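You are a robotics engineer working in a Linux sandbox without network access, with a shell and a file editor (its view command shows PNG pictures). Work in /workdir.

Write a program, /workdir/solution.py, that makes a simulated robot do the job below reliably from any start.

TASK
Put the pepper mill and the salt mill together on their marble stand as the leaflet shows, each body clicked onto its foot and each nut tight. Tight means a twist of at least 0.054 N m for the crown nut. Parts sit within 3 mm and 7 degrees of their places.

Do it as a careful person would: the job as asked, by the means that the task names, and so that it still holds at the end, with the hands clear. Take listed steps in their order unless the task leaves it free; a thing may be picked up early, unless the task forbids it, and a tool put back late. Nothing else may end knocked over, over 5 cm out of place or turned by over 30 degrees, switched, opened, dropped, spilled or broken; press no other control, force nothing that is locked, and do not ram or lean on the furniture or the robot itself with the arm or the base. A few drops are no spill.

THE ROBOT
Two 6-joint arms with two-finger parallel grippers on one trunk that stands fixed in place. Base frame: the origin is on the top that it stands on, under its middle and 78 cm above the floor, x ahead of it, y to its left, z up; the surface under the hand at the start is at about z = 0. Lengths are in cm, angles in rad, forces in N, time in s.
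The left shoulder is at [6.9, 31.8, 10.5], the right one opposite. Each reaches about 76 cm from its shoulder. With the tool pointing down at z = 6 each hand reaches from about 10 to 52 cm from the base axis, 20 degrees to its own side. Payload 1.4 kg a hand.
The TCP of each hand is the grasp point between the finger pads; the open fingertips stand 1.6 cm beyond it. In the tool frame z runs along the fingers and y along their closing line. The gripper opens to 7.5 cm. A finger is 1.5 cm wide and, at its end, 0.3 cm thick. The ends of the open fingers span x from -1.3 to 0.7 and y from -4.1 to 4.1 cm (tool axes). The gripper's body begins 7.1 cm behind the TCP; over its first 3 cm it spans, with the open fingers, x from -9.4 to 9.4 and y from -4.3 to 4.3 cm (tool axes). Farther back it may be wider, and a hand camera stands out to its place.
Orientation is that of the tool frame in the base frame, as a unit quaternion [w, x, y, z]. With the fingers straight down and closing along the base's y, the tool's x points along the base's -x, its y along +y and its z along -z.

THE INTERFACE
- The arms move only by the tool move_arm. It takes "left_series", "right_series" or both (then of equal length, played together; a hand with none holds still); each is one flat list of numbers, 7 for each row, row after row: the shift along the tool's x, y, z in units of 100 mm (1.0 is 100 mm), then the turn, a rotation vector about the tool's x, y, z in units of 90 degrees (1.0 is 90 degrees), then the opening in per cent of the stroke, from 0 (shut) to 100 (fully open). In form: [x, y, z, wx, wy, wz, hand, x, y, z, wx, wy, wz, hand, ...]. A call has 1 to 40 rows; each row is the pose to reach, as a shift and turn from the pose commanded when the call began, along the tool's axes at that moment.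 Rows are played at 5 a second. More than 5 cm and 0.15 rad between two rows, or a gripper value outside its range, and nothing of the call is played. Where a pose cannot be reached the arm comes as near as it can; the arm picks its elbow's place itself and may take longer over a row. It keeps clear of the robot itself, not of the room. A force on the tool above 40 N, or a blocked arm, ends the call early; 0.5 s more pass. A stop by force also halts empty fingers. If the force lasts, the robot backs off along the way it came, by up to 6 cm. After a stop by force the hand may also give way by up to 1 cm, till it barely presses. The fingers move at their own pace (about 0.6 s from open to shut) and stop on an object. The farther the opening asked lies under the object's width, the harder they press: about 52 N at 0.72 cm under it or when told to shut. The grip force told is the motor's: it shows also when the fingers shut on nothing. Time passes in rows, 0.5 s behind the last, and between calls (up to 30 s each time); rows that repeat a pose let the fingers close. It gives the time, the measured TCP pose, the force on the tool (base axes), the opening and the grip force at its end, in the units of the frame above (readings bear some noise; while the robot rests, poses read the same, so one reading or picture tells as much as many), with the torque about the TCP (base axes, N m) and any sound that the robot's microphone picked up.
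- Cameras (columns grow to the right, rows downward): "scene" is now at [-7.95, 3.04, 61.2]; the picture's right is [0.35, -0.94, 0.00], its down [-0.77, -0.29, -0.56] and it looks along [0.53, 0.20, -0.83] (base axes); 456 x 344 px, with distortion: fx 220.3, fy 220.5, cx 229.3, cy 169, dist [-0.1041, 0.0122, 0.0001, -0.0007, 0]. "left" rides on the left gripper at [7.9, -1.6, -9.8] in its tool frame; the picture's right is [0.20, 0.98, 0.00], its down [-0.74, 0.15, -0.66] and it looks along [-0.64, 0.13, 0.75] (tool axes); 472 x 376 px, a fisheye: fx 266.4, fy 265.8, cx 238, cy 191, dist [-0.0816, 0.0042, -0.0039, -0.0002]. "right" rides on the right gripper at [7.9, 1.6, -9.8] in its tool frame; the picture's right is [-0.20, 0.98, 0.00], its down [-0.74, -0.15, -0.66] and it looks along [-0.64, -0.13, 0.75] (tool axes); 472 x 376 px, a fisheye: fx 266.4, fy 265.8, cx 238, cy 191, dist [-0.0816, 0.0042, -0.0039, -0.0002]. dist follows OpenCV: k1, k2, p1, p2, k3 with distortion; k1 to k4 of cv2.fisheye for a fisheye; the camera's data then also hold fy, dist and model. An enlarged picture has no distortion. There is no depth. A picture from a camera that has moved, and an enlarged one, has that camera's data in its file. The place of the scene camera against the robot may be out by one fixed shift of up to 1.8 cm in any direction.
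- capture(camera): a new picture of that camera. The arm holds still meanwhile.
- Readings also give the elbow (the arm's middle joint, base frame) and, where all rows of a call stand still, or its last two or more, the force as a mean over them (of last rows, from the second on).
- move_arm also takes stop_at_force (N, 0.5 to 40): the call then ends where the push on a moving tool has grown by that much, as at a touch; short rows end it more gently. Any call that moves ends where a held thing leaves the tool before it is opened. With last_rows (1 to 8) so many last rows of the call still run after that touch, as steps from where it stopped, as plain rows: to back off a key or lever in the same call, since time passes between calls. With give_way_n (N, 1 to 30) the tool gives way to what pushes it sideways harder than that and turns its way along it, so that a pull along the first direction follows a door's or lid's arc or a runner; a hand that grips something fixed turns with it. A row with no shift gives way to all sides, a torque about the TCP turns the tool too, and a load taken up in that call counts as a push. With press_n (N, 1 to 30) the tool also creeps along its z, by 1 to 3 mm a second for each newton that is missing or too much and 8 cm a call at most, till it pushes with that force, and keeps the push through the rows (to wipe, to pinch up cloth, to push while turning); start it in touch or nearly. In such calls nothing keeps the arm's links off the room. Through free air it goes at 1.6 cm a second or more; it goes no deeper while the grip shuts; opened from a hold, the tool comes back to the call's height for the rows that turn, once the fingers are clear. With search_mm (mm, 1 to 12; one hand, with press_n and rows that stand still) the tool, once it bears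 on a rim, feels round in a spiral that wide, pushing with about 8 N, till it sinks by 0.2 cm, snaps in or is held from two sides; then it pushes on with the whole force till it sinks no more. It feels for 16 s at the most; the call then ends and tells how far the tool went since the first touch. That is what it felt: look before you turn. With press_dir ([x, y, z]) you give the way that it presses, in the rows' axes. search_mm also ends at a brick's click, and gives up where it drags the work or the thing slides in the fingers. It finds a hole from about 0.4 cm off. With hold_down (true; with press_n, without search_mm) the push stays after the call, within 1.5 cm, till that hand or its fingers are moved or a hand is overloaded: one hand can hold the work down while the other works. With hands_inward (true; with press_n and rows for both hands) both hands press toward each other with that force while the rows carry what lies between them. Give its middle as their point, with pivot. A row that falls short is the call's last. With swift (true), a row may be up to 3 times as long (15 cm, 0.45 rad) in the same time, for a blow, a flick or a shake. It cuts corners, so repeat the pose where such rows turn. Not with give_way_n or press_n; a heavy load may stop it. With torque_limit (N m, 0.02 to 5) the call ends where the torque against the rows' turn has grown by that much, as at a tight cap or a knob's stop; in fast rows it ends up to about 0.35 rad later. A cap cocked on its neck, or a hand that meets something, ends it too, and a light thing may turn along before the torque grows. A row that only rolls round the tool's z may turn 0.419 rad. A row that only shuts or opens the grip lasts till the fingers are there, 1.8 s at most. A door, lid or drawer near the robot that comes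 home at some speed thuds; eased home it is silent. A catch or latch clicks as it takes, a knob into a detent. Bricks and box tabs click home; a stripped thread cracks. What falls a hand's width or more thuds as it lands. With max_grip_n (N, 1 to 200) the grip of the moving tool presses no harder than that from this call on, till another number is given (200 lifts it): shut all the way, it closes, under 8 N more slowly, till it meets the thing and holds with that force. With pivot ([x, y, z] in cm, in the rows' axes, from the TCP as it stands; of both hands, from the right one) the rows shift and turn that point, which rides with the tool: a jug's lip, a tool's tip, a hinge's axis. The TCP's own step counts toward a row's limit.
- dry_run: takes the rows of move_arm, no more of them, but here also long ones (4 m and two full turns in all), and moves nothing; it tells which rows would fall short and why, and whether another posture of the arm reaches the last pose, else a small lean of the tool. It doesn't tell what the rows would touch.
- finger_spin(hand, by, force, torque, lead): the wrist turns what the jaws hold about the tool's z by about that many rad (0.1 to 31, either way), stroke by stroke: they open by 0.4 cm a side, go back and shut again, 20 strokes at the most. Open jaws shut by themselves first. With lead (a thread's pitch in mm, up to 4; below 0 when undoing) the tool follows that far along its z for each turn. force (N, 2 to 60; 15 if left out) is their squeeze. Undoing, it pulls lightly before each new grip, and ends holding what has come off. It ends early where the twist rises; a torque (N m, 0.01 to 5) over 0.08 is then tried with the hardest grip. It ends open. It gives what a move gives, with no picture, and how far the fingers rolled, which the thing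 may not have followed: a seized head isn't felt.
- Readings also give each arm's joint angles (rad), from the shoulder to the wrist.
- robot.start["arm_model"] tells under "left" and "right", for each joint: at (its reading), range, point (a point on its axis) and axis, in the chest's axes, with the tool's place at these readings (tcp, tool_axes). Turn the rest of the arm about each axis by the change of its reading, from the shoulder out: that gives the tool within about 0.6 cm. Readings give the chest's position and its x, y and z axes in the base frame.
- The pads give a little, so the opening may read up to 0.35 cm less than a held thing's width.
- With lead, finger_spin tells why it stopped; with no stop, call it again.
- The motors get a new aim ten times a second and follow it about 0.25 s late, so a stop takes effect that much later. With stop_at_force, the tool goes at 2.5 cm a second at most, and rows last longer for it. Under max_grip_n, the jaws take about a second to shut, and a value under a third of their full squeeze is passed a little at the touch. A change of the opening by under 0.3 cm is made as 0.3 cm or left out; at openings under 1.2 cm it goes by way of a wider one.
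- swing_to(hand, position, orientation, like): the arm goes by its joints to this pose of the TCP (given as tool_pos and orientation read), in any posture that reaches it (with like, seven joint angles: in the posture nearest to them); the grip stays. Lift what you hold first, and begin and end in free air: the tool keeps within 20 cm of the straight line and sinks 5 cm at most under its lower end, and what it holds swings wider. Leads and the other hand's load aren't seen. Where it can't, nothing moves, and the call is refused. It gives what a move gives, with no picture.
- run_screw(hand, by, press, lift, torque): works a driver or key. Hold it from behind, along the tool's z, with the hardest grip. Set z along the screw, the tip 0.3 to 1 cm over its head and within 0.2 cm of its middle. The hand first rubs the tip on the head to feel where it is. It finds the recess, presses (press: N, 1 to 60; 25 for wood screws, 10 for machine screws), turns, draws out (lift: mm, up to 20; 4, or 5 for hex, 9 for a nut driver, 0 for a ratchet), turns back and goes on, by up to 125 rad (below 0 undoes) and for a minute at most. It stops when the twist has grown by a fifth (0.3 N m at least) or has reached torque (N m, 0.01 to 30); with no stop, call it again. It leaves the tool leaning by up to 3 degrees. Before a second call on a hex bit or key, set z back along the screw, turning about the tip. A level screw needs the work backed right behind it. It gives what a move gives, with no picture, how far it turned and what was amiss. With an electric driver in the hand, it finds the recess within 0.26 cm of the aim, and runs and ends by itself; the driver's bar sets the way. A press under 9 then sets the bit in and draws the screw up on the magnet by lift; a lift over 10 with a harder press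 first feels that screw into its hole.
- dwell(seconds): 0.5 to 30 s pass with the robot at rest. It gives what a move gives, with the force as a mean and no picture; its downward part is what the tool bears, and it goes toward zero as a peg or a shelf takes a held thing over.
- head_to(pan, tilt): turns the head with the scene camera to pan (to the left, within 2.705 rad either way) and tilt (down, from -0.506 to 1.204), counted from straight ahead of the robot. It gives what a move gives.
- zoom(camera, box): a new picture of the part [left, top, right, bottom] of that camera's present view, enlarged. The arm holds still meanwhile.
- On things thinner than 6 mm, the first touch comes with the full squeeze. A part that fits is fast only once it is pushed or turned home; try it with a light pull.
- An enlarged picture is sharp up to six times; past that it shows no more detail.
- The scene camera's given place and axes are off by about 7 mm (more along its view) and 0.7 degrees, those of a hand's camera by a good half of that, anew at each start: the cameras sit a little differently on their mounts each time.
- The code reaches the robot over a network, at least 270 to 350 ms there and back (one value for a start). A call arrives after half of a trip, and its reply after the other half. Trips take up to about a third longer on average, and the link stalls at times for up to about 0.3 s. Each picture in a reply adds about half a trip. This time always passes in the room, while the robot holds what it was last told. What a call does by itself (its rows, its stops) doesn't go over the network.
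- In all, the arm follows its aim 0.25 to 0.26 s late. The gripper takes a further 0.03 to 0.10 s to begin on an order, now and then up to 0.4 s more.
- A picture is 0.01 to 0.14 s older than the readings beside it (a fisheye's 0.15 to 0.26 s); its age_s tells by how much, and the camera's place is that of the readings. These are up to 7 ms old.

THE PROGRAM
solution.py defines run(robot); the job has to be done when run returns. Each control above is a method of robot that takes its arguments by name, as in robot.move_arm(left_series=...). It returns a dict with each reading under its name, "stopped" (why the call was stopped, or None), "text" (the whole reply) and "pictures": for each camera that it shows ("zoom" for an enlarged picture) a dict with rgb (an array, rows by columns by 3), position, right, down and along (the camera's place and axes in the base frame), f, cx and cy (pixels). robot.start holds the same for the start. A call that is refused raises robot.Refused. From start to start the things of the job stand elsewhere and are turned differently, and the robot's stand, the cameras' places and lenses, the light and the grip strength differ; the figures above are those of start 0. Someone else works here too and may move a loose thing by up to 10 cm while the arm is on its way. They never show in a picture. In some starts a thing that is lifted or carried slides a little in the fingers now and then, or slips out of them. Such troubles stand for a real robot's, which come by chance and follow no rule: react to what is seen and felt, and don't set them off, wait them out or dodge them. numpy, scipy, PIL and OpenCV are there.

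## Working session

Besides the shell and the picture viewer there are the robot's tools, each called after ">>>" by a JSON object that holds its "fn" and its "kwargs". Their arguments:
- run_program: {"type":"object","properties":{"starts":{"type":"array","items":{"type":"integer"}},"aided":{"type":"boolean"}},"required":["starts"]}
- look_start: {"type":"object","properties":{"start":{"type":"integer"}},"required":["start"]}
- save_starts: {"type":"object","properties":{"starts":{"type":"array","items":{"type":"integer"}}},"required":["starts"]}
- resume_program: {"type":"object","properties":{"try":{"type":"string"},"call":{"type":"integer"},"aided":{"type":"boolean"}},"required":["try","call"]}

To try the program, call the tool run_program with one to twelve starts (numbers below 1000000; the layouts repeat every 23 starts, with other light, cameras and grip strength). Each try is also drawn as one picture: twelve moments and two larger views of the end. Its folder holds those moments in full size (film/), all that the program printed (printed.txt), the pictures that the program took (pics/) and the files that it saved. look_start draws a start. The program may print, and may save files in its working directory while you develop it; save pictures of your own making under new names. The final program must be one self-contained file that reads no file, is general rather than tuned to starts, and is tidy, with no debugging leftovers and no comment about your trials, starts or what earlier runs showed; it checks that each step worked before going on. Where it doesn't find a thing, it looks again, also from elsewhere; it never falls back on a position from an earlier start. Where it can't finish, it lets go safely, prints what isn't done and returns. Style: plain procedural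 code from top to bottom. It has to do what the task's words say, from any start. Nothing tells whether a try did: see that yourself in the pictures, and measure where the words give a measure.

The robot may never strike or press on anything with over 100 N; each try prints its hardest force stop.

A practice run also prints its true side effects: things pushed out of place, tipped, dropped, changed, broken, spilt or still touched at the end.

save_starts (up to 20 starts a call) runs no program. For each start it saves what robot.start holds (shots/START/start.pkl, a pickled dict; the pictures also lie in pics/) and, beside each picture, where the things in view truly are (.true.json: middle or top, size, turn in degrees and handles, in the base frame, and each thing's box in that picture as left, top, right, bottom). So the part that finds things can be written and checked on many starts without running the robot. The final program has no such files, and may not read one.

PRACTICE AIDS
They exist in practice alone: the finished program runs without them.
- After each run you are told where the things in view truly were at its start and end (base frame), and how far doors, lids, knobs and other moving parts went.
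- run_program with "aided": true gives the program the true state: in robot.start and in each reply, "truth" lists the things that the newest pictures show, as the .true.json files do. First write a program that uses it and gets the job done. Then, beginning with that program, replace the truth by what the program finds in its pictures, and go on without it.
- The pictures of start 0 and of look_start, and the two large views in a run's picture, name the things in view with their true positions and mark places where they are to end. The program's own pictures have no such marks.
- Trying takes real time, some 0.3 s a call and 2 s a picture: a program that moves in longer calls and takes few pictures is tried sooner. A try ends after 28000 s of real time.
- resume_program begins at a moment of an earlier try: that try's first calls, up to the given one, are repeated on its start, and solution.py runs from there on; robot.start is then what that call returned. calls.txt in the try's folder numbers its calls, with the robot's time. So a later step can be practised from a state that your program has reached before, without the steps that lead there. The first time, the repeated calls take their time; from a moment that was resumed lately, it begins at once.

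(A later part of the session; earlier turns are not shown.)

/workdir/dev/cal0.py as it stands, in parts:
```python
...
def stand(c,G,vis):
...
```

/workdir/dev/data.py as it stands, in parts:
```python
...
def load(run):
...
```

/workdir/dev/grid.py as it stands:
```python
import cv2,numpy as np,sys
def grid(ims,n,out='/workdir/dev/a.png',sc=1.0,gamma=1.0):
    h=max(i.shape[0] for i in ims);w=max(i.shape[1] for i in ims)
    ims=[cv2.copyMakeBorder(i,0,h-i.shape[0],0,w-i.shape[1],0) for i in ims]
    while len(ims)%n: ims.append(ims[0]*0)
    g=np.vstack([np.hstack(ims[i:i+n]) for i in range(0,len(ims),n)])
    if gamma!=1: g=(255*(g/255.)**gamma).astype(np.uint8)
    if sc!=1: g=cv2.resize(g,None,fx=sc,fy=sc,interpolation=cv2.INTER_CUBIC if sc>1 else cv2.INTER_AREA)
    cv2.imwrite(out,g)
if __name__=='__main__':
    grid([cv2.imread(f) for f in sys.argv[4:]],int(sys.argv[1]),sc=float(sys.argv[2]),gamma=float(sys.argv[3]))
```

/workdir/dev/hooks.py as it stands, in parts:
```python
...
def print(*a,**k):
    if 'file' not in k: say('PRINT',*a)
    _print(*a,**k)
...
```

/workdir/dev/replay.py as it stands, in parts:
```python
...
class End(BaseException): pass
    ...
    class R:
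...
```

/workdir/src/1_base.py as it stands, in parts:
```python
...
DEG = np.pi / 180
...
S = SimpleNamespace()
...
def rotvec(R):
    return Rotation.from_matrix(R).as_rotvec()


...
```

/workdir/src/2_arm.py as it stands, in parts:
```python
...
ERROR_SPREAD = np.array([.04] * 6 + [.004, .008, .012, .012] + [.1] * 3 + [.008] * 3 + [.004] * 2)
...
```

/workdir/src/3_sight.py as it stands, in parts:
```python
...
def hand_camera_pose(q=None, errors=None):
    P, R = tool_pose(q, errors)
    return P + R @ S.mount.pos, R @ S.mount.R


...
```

```bash
cd /workdir && cat dev/replay.py; for s in 0 2 3 4 6 8 10 11 12 13 15 21; do head -1 runs/022_start$s/trace.txt; done; cd dev; OMP_NUM_THREADS=1 python3 - <<'E'
from lib import *
for s in (0,2,3,4,6,8,10,11,12,13,15,21):
    d=pickle.load(open(glob.glob(f'/workdir/runs/022_start{s}/ck_*_pfoot.pkl')[0],'rb'));vars(S).update(d)
    print(s,(S.errors/ERROR_SPREAD).round(1))
    r=[]
    for q,sp,sR,wh in S.sights:
        eye,ax=hand_camera_pose(q);m=np.r_[eye+ax@sp-S.stand.pos,rotvec(ax@sR@S.stand.R.T)]
        r.append((np.linalg.norm(m[:3]),np.linalg.norm(m[3:])/DEG,np.linalg.norm(wh@m)))
    print(np.array(r).T)
E
```

```text
"""replay.py RUN.. : get_ready + survey against logged replies"""
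import lib,time
from lib import *
class End(BaseException): pass
def robot_for(run):
    log=pickle.load(open(f'/workdir/runs/{run}/log.pkl','rb'))
    log_=log
    class R:
        class Refused(Exception): pass
        start=log_[0][2];log=log_;i=0;truth=[]
        def __getattr__(s,n):
            def f(**k):
                R.i+=1
                while run.startswith('021') and 5<R.i<22 and n=='zoom' and log[R.i+1][0]=='zoom': R.i+=1
                if R.i>=len(log_) or log_[R.i][0]!=n: raise End(f'{R.i} {n}')
                r=dict(log[R.i][2]);R.truth=R.truth+r.get('truth',[])
                r['pictures']={c:dict(p,rgb=cv2.imdecode(p['rgb'],1)) for c,p in r.get('pictures',{}).items()}
                return r
            return f
    return R()
if __name__=='__main__':
  for run in sys.argv[1:]:
    r=robot_for(run);t0=time.time()
    old=pickle.load(open(sorted(glob.glob(f'/workdir/runs/{run}/ck_*'))[0],'rb'))
    get_ready(r);print(run,'mount',S.mount.pos,old['mount'].pos,'stand',S.stand.pos,old['stand'].pos,round(S.stand.support,2),len(S.sights),'scene',S.lens['scene'].pos,old['lens']['scene'].pos,rotvec(S.lens['scene'].R@old['lens']['scene'].R.T)/DEG,round(time.time()-t0))
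    survey(0);r.truth=r.truth+r.log[75][2]['truth']+r.log[66][2]['truth'];ts=np.r_[[t for t in r.truth if t['name']=='marble mill stand'][0]['centre'][:2],5.6]
    for (m,k),p in S.parts.items():
        c=(on_axis(p,height(k)/2)-S.stand.pos)@S.stand.R+ts
        t=min([t for t in r.truth if k in t['name'] and 'size' in t and 'holder' not in t['name']],key=lambda t:np.linalg.norm(c-t['centre']))
        print('  ',m,k,t['name'],c-t['centre'],round(p.score,2),round(lean(p)/DEG,1),t['tilt'],p.colour)
    print(round(time.time()-t0))
[23 46s] ready (array([39.01, 29.83,  5.75]), np.float64(0.9454559904255279)) 8 [ 7.55 -1.21 -9.48] [-9.22  2.49 62.36]
[23 44s] ready (array([33.84, 34.59,  5.67]), np.float64(0.9623408761040749)) 8 [ 7.79 -1.21 -9.76] [-9.04  5.34 63.11]
[23 46s] ready (array([40.25, 31.04,  5.63]), np.float64(0.9654484160320751)) 8 [ 7.78 -2.07 -9.63] [-7.99  4.67 63.8 ]
[23 44s] ready (array([39.16, 30.29,  5.9 ]), np.float64(0.9540704502210171)) 8 [  8.28  -2.14 -10.32] [-8.16  5.35 63.34]
[23 45s] ready (array([39.18, 26.03,  5.67]), np.float64(0.9479117052176514)) 8 [  8.45  -1.43 -10.54] [-7.84  3.81 62.19]
[23 44s] ready (array([38.55, 19.85,  5.8 ]), np.float64(0.967956349554688)) 8 [  8.04  -1.57 -10.65] [-9.71  2.44 63.21]
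[23 45s] ready (array([38.19, 29.74,  5.77]), np.float64(0.9506333549173211)) 8 [  8.1   -1.52 -10.21] [-11.28   6.83  64.33]
[23 43s] ready (array([33.42, 30.24,  5.68]), np.float64(0.9686871682261599)) 8 [ 7.77 -1.84 -9.89] [-9.97  4.28 64.02]
[23 45s] ready (array([33.12, 29.66,  5.61]), np.float64(0.9756877223484492)) 8 [  8.12  -1.46 -10.  ] [-9.8   6.72 63.76]
[23 44s] ready (array([40.1 , 25.61,  5.59]), np.float64(0.947418764034907)) 8 [ 7.49 -1.14 -9.21] [-9.    6.65 60.78]
[23 44s] ready (array([35.07, 24.41,  3.82]), np.float64(0.9352783898546083)) 8 [  8.45  -1.6  -10.04] [-7.33  4.23 61.85]
[23 46s] ready (array([34.6 , 20.51,  5.73]), np.float64(0.9706432376400196)) 8 [ 8.24 -1.35 -9.97] [-8.12  2.79 63.44]
0 [-0.1 -1.3  0.6 -0.1 -0.7  0.5  1.3 -0.2  0.9 -1.4  0.8 -0.   0.6 -0.9  1.5 -0.1  0.1 -0.2]
[[0.25 0.11 0.1  0.15 0.05 0.11 0.16 0.21]
 [0.18 0.37 0.71 0.2  0.33 0.37 0.52 0.38]
 [2.89 2.02 2.29 3.19 2.11 2.36 2.94 5.01]]
2 [ 0.1 -0.7  0.1  0.4 -0.5  0.2  1.   0.1  0.7 -0.5  1.  -0.6  0.   0.2 -0.2  0.2 -0.4 -0.5]
[[0.22 0.04 0.03 0.07 0.05 0.08 0.1  0.06]
 [0.23 0.16 0.88 0.23 0.15 0.41 0.44 0.28]
 [2.52 0.94 2.18 1.71 1.15 2.25 1.79 1.81]]
3 [-0.5 -0.7  0.  -1.1  0.3 -0.6  0.9 -0.1  0.8  0.1  1.5 -0.5  0.2 -0.6 -0.4  0.3  0.1 -0.1]
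[[ 0.62  1.36  0.06  0.06  0.02  0.06  0.18  0.26]
 [ 7.88  5.45  0.71  0.47  0.66  0.72  0.49  0.45]
 [18.71 13.64  2.47  1.99  3.45  2.48  3.93  6.45]]
4 [ 0.2 -1.3 -0.3  0.1  0.9  1.3  1.4  0.3  1.  -0.3  0.9 -0.6  0.4 -0.   0.9 -0.  -0.6  0.4]
[[0.3  0.04 0.09 0.07 0.07 0.05 0.11 0.17]
 [0.21 0.18 0.89 0.12 0.31 0.67 0.44 0.32]
 [4.04 0.98 2.25 1.72 2.21 3.14 2.12 4.03]]
6 [ 0.1 -0.9  0.2  0.   1.4 -0.3  0.9  0.   0.6 -0.9  0.6 -0.3  0.2 -0.8  1.3  0.2 -0.1 -0.3]
[[0.2  0.05 0.09 0.12 0.05 0.07 0.07 0.05]
 [0.17 0.11 0.64 0.17 0.32 0.25 0.16 0.19]
 [2.48 1.14 2.83 2.21 1.33 1.51 1.31 1.49]]
8 [ 0.1 -0.8 -0.   0.7 -0.2  1.   0.9  0.1  0.7 -0.9  0.3 -0.5  0.7 -0.2 -0.   0.   0.4 -0. ]
[[0.18 0.05 0.08 0.13 0.13 0.05 0.08 0.16]
 [0.18 0.25 0.38 0.32 0.22 0.47 0.21 0.35]
 [2.21 1.44 2.15 2.47 2.36 2.49 2.13 3.94]]
10 [-0.1 -1.1  0.4  0.8 -0.7  0.   1.   0.1  0.6 -0.9  0.7 -0.9  0.5 -0.4 -0.3  0.3  1.5 -0.5]
[[0.17 0.07 0.04 0.09 0.05 0.06 0.17 0.12]
 [0.2  0.28 0.56 0.23 0.2  0.5  0.4  0.39]
 [2.   1.3  1.68 2.18 1.27 2.31 3.11 3.12]]
11 [-0.  -0.7  0.3  0.5  0.3  0.4  1.   0.1  1.  -0.2 -0.1 -0.3  0.3 -1.4 -0.2  0.   0.1 -0.6]
[[0.2  0.04 0.01 0.07 0.03 0.05 0.17 0.06]
 [0.11 0.18 0.58 0.28 0.23 0.5  0.38 0.24]
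 [2.23 0.73 1.34 1.79 0.75 2.56 3.02 1.87]]
12 [ 1.2 -0.8 -0.3  1.1  1.1 -2.6  1.7  0.4  0.9  0.1  1.  -0.   0.7  0.4  1.6  0.3  0.3 -0.9]
[[0.45 0.05 0.53 0.09 0.04 0.04 0.22 0.09]
 [2.54 0.12 2.46 0.3  0.18 0.76 0.52 0.05]
 [7.51 1.26 8.05 2.32 0.93 4.29 3.54 2.1 ]]
13 [ 0.1 -0.9 -0.1 -0.9  0.5 -1.9  1.1  0.1  0.7 -1.8  1.3 -0.1  0.9 -1.3  1.   0.3  0.3  0.4]
[[0.22 0.06 0.06 0.12 0.1  0.05 0.1  0.15]
 [0.19 0.13 0.67 0.26 0.2  0.55 0.18 0.41]
 [3.08 1.28 2.93 2.73 2.53 2.5  2.36 4.05]]
15 [ 0.4  1.2 -0.2 -1.6 -0.4 -1.2  0.8  0.2  1.1 -1.  -1.1 -0.3 -0.5  0.8  3.5  0.3  0.2  0.8]
[[ 0.33  0.35  1.07  0.3   0.17  0.03  0.21  0.06]
 [ 3.82  4.12  1.77  1.46  2.44  0.96  4.62  2.56]
 [ 9.21  9.51  8.4   7.05  9.14  3.17 18.09  7.06]]
21 [ 0.1 -0.6 -0.1 -0.2  0.6  0.4  0.8  0.1  0.7 -0.7 -0.1 -0.4  0.5 -0.5 -0.2  0.   1.3 -0.4]
[[0.18 0.06 0.07 0.11 0.1  0.05 0.14 0.07]
 [0.17 0.2  0.47 0.33 0.37 0.39 0.13 0.18]
 [1.91 1.54 2.78 2.59 1.77 1.76 3.29 1.84]]
```

```bash
cd /workdir; wc -l src/*.py; cat src/1_base.py src/2_arm.py
```

```text
  159 src/1_base.py
  190 src/2_arm.py
  336 src/3_sight.py
  165 src/4_survey.py
  176 src/5_parts.py
  105 src/6_moves.py
  133 src/7_pick.py
  370 src/8_fit.py
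 1634 total
"""Assemble the pepper mill and the salt mill on their marble stand with the left arm.

The arm is calibrated against the stand, every part is found by matching its outline in
the hand camera's pictures, and each one is steered onto its mill by sight.
Lengths are in cm, angles in rad.
"""
from types import SimpleNamespace

import cv2
import numpy as np
from scipy.spatial import ConvexHull
from scipy.spatial.transform import Rotation

UP = np.array([0.0, 0.0, 1.0])
DEG = np.pi / 180

# Sections of the turned parts as (radius, height), anticlockwise.
PROFILE = {
    'foot': [(.65, 0), (2.49, 0), (2.49, 1.3), (1.99, 1.3), (1.99, 1.77), (1.88, 1.9), (1.75, 1.9),
             (1.68, 1.8), (1.68, .4), (.65, .4)],
    'shaft': [(0, 1.2), (1.11, 1.2), (1.13, 1.48), (.7, 2.71), (.3, 2.71), (.3, 12.72),
              (.28, 12.72), (.28, 13.89), (.18, 14), (0, 14)],
    'ring': [(1.2, 0), (1.5, 0), (1.6, .09), (1.6, 2.51), (1.5, 2.6), (1.3, 2.6), (1.2, 2.49)],
    'spring': [(.49, 0), (.56, 0), (.59, .07), (.59, 2.73), (.56, 2.8), (.49, 2.8), (.46, 2.73), (.46, .07)],
    'body': [(2.05, 0), (2.51, 0), (2.51, 1), (2.47, 1.14), (2.5, 1.6), (2.46, 2.52), (2.19, 4), (2.08, 5.22),
             (2.22, 6.28), (2.43, 7.43), (2.38, 7.9), (2.29, 8.2), (1.79, 8.2), (1.65, 1)],
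    'head': [(.35, 0), (1.5, 0), (1.57, .48), (2.06, .59), (2.44, 1.08), (2.54, 1.67), (2.42, 2.27),
             (2.05, 2.83), (1.31, 3.22), (.35, 3.3)],
    'nut': [(0, 0), (.83, 0), (.83, 1.02), (.74, 1.33), (.39, 1.53), (0, 1.6)],
    'cone': [(0, 1.2), (1.11, 1.2), (1.13, 1.48), (.7, 2.71), (0, 2.71)],
    'holder': [(.6, 0), (1.5, 0), (1.5, 1.15), (1.42, 1.25), (.6, 1.25)],
    'rim': [(2.66, 0), (2.88, 0), (2.88, .4), (2.66, .4)],
}
PROFILE = {kind: np.array(points, float) for kind, points in PROFILE.items()}

# The stand's frame lies in the middle of its top, with the labels at -x and pepper at +y.
STAND_HALF = (4.59, 9.0)
STAND_THICK = 2.0
SEAT_Y = {'pepper': 4.8, 'salt': -4.8}
LABEL_X, LABEL_HALF = -3.77, (0.64, 2.66)
BLOCK_THICK = 3.6

# Sections of a finger in the tool frame: z, x from, x to, inner face, outer face.
FINGER = np.array([(1.6, .68, -.03, 0, .3), (.6, .78, -.81, -.05, .39), (-.6, .81, -1.84, -.02, .57),
                   (-2, .9, -3.14, .07, .92), (-4, 1.05, -4.9, .18, 1.64), (-6, 1.11, -7.65, .2, 2.45)])
FULL_OPENING = 7.5
TIP = np.array([0.33, 0, 1.6])

MILLS = ('pepper', 'salt')
WOODEN = ('body', 'foot', 'head')

S = SimpleNamespace()


class Trouble(Exception):
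    """A step could not be done."""


# ---------------------------------------------------------------- geometry

def unit(v):
    return v / (np.linalg.norm(v, axis=-1, keepdims=True) + 1e-12)


def rot(vector):
    return cv2.Rodrigues(np.asarray(vector, float))[0]


def rotvec(R):
    return Rotation.from_matrix(R).as_rotvec()


def squared_up(R):
    U, _, V = np.linalg.svd(R)
    return U @ V


def swing(a, b):
    """The smallest rotation that takes direction a to direction b."""
    axis = np.cross(a, b)
    return rot(unit(axis) * np.arctan2(np.linalg.norm(axis), a @ b))


def tool_axes(heading, tilt):
    """Fingers down, their tips leaning by tilt toward heading; the camera is behind them."""
    return rot(UP * heading) @ rot([0, -tilt, 0]) @ np.diag([-1.0, 1.0, -1.0])


def thing(kind, pos, R=None, **more):
    return SimpleNamespace(kind=kind, pos=np.array(pos, float), R=np.eye(3) if R is None else R, **more)


def copy(item, **changes):
    return SimpleNamespace(**{**vars(item), **changes})


def name(part):
    return f'the {part.mill} {part.kind}'


def height(kind):
    return PROFILE[kind][:, 1].max()


def radius(kind):
    return PROFILE[kind][:, 0].max()


def on_axis(part, h):
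    return part.pos + h * part.R[:, 2]


def lean(part):
    return np.arccos(np.clip(part.R[2, 2], -1, 1))


def yaw_of(item):
    return np.arctan2(item.R[1, 0], item.R[0, 0])


def flat_distance(a, b):
    return np.linalg.norm((np.asarray(a) - b)[..., :2], axis=-1)


def seat(mill):
    return S.stand.pos + SEAT_Y[mill] * S.stand.R[:, 1]


def board_z():
    return S.stand.pos[2] - STAND_THICK


def finger_corners(width, side, grown=0.0):
    """Corners of one finger's sections in the tool frame."""
    return np.array([[(x, side * (width / 2 + y), z + grown)
                      for x, y in ((x0 + grown, y0 - grown), (x0 + grown, y1 + grown),
                                   (x1 - grown, y1 + grown), (x1 - grown, y0 - grown))]
                     for z, x0, x1, y0, y1 in FINGER])


def box(xs, ys, zs):
    return np.array([(x, y, z) for x in xs for y in ys for z in zs], float)


def hand_pieces(width):
    """Corners of the hand's convex pieces in the tool frame: fingers, palm, wrist, camera stalk, camera."""
    pieces = []
    for side in (1, -1):
        corners = finger_corners(width, side, 0.04)
        pieces += [corners[:3].reshape(-1, 3), corners[2:].reshape(-1, 3)]
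    stalk = np.vstack([box([-1.5], (-1.9, -.6), (-13, -14.2)), box([8], (-2.1, -.9), (-10.3, -11.5))])
    return pieces + [box((-9.5, 1.1), (-4.6, 4.6), (-6.3, -10.5)), box((-7.5, -1.3), (-3.1, 3.1), (-10.5, -19)),
                     stalk, box((7.2, 10.2), (-3, 0), (-8.6, -12.2))]


def half_spaces(corners):
    return np.unique(ConvexHull(corners).equations.round(4), axis=0)


# ---------------------------------------------------------------- the arm

JOINTS = [0, 1, 3, 4, 5, 6]
# A joint stays put until its aim is this far away; the elbow also droops a little.
FRICTION = np.array([.0075, .015, .0195, .017, .014, .017])
DROOP = np.array([0, 0, .003, 0, 0, 0])
STIFFNESS = np.array([80, 80, 80, 10, 10, 10])
# Spread of the arm's unknown errors: joint zeros, sag per N m, tool shift and turn, base tilt.
ERROR_SPREAD = np.array([.04] * 6 + [.004, .008, .012, .012] + [.1] * 3 + [.008] * 3 + [.004] * 2)
LINK_WEIGHT = np.array([14.4, 9.6, 4.6, 3.9, 6.9])


def learn_arm(start):
    model = start['arm_model']['left']
    chest_axes = np.array(start['chest axes'], float).T
    chest = np.array(start['chest position'], float)
    S.arm = SimpleNamespace(
        points=np.array(model['point'])[JOINTS] @ chest_axes.T + chest,
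        axes=unit(np.array(model['axis'])[JOINTS] @ chest_axes.T),
        at=np.array(model['at'])[JOINTS], limits=np.array(model['range'])[JOINTS],
        tcp=chest_axes @ model['tcp'] + chest, R=squared_up(chest_axes @ np.array(model['tool_axes']).T))
    S.errors = np.zeros(len(ERROR_SPREAD))
    S.drift = np.zeros(3)
    S.opening = FULL_OPENING
    take_reading(start)
    S.aim = S.q.copy()


def chain(q):
    """Tool place, tool axes, joint points and joint axes of an arm without errors."""
    R, shift, points, axes = np.eye(3), np.zeros(3), [], []
    for point, axis, turn in zip(S.arm.points, S.arm.axes, q - S.arm.at):
        points.append(R @ point + shift)
        axes.append(R @ axis)
        R = R @ rot(axis * turn)
        shift = points[-1] - R @ point
    return R @ S.arm.tcp + shift, R @ S.arm.R, np.array(points), np.array(axes)


def jacobian(q, point=None):
    P, _, points, axes = chain(q)
    return np.vstack([np.cross(axes, (P if point is None else point) - points).T, axes.T])


def tool_pose(q=None, errors=None):
    """Where the tool truly is at these joint readings. The drift is the error last seen near by."""
    q = S.q if q is None else q
    errors = S.errors if errors is None else errors
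    _, R, points, axes = chain(q)
    middles = np.vstack([(points[1:4] + points[2:5]) / 2, points[5], points[5] + 4 * R[:, 2]])
    bent = q + errors[:6]
    for j in range(1, 5):
        arm = LINK_WEIGHT[j - 1:] @ (middles[j - 1:] - points[j]) / 100
        bent[j] += errors[5 + j] * (axes[j, 1] * arm[0] - axes[j, 0] * arm[1])
    P, R = chain(bent)[:2]
    level, base = rot([errors[16], errors[17], 0]), S.arm.points[0]
    return level @ (P + R @ errors[10:13] - base) + base + S.drift, level @ R @ rot(errors[13:16])


def joints_for(P, R, near, pose_of=tool_pose):
    """Joint readings that put the tool at this pose, or None if there are none near by."""
    q = near.copy()
    for _ in range(25):
        p, r = pose_of(q)[:2]
        miss = np.r_[P - p, rotvec(R @ r.T)]
        if np.abs(miss * [1, 1, 1, 10, 10, 10]).max() < 0.003:
            return q
        step = np.linalg.lstsq(jacobian(q), miss, rcond=1e-5)[0]
        q = q + step * min(1, 0.5 / np.abs(step).max())
    return None


def joint_room(q):
    return -1.0 if q is None else min((q - S.arm.limits[:, 0]).min(), (S.arm.limits[:, 1] - q).min())


def posture_for(P, R):
    """Joint readings for a pose, from the ordinary elbow-up posture."""
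    out = P - 15 * R[:, 2] - S.arm.points[0]
    return joints_for(P, R, np.array([np.arctan2(out[1], out[0]) * S.arm.axes[0, 2], -0.1, 1.8, 1.0, 1.57, 0]))


def take_reading(reply):
    """Keep a reply; the finer position reading sharpens the rounded joint angles."""
    q = np.array(reply['left_joint angles'])[JOINTS]
    J = jacobian(q)[:3]
    miss = np.array(reply['left_tool_pos']) - chain(q)[0]
    S.q = q + J.T @ np.linalg.solve(J @ J.T + 100 * np.eye(3), miss)
    S.width, S.squeeze, S.force = reply['left_gripper_width'], reply['left_grip_force'], reply['left_wrist_force']


def reset_aim():
    """Tell the arm to stay where it is, so that its aim is known again."""
    P, R = chain(S.q)[:2]
    x, y, z, w = Rotation.from_matrix(R).as_quat()
    S.aim = S.q.copy()
    take_reading(S.robot.swing_to(hand='left', position=P.tolist(), orientation=[w, x, y, z]))


def play(aims, openings=None, **options):
    """Send joint aims as rows. Returns what the robot told meanwhile."""
    steps, told = [], ''
    for last, aim, opening in zip([S.aim] + aims, aims, openings or [S.opening] * len(aims)):
        motion = jacobian(aim) @ (aim - last)
        count = int(max(np.linalg.norm(motion[:3]) / 4.7, np.linalg.norm(motion[3:]) / 0.142)) + 1
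        steps += [(between, opening) for between in np.linspace(last, aim, count + 1)[1:]]
    for first in range(0, len(steps), 40):
        P0, R0 = chain(S.aim)[:2]
        rows = []
        for aim, opening in steps[first:first + 40]:
            P, R = chain(aim)[:2]
            rows += [*(R0.T @ (P - P0) / 10), *(rotvec(R0.T @ R) / (90 * DEG)),
                     np.clip(100 * opening / FULL_OPENING, 0, 100)]
        reply = S.robot.move_arm(left_series=[float(v) for v in rows], **options)
        S.aim, S.opening = aim.copy(), opening
        take_reading(reply)
        told += reply['text']
        if reply['stopped']:
            reset_aim()
            raise Trouble(f"the arm was stopped: {reply['stopped']}")
        if S.held and not gripped(S.held):
            raise Trouble(f'{name(S.held)} has slipped out of the fingers')
    return told


def aims_along(postures):
    """Aims that lead each joint by its friction, so that it follows these postures."""
    lead = np.clip((S.aim - S.q + DROOP) / FRICTION, -1, 1)
    aims, last = [], S.q
    for q in postures:
        lead = np.clip(lead + (q - last) / 0.001, -1, 1)
        aims.append(np.clip(q + lead * FRICTION - DROOP, S.arm.limits[:, 0] + 1e-3, S.arm.limits[:, 1] - 1e-3))
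        last = q
    return aims


def eased(shift, turn, step, turn_step=0.115):
    """Shares of a way, one for each row, that start and end gently."""
    count = int(np.ceil(1.5 * max(np.linalg.norm(shift) / step, np.linalg.norm(turn) / turn_step))) + 1
    u = np.arange(1, count + 1) / count
    return u * u * (3 - 2 * u)


def postures_along(q, poses, step, about=np.zeros(3), turn_step=0.115):
    """Postures from q through the poses, such that the point `about` (tool frame) moves in straight lines."""
    (P0, R0), postures = tool_pose(q), []
    for P1, R1 in poses:
        a, b, turn = P0 + R0 @ about, P1 + R1 @ about, rotvec(R1 @ R0.T)
        for u in eased(P1 - P0, turn, step, turn_step):
            R = rot(turn * u) @ R0
            q = joints_for(a + u * (b - a) - R @ about, R, q)
            if joint_room(q) < -0.03:
                raise Trouble('a pose is out of reach')
            postures.append(q)
        P0, R0 = P1, R1
    return postures


def postures_between(a, b):
    """Postures on the way that the joints take most simply, which curves round the arm's base."""
    motion = jacobian((a + b) / 2) @ (b - a)
    return [a + u * (b - a) for u in eased(motion[:3], motion[3:], 3.5, 0.14)]


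def reachable_posture(P, R):
    q = posture_for(P, R)
    if joint_room(q) < -0.03:
        raise Trouble('a pose is out of reach')
    return q


def move(*poses, step=3.0):
    play(aims_along(postures_along(S.q, poses, step)))


def glide(P, R):
    """Go from one pose high over the table to another."""
    play(aims_along(postures_between(S.q, reachable_posture(P, R))))


def set_jaws(opening, **options):
    """Open or shut the jaws with the joints resting in the middle of their friction."""
    rest = S.q - DROOP
    play([rest] * 3, [S.opening, opening, opening], **options)
    for _ in range(3):
        if abs(S.width - opening) < 0.3 or (S.width > opening and S.squeeze > 2):
            break
        play([rest] * 2)
```

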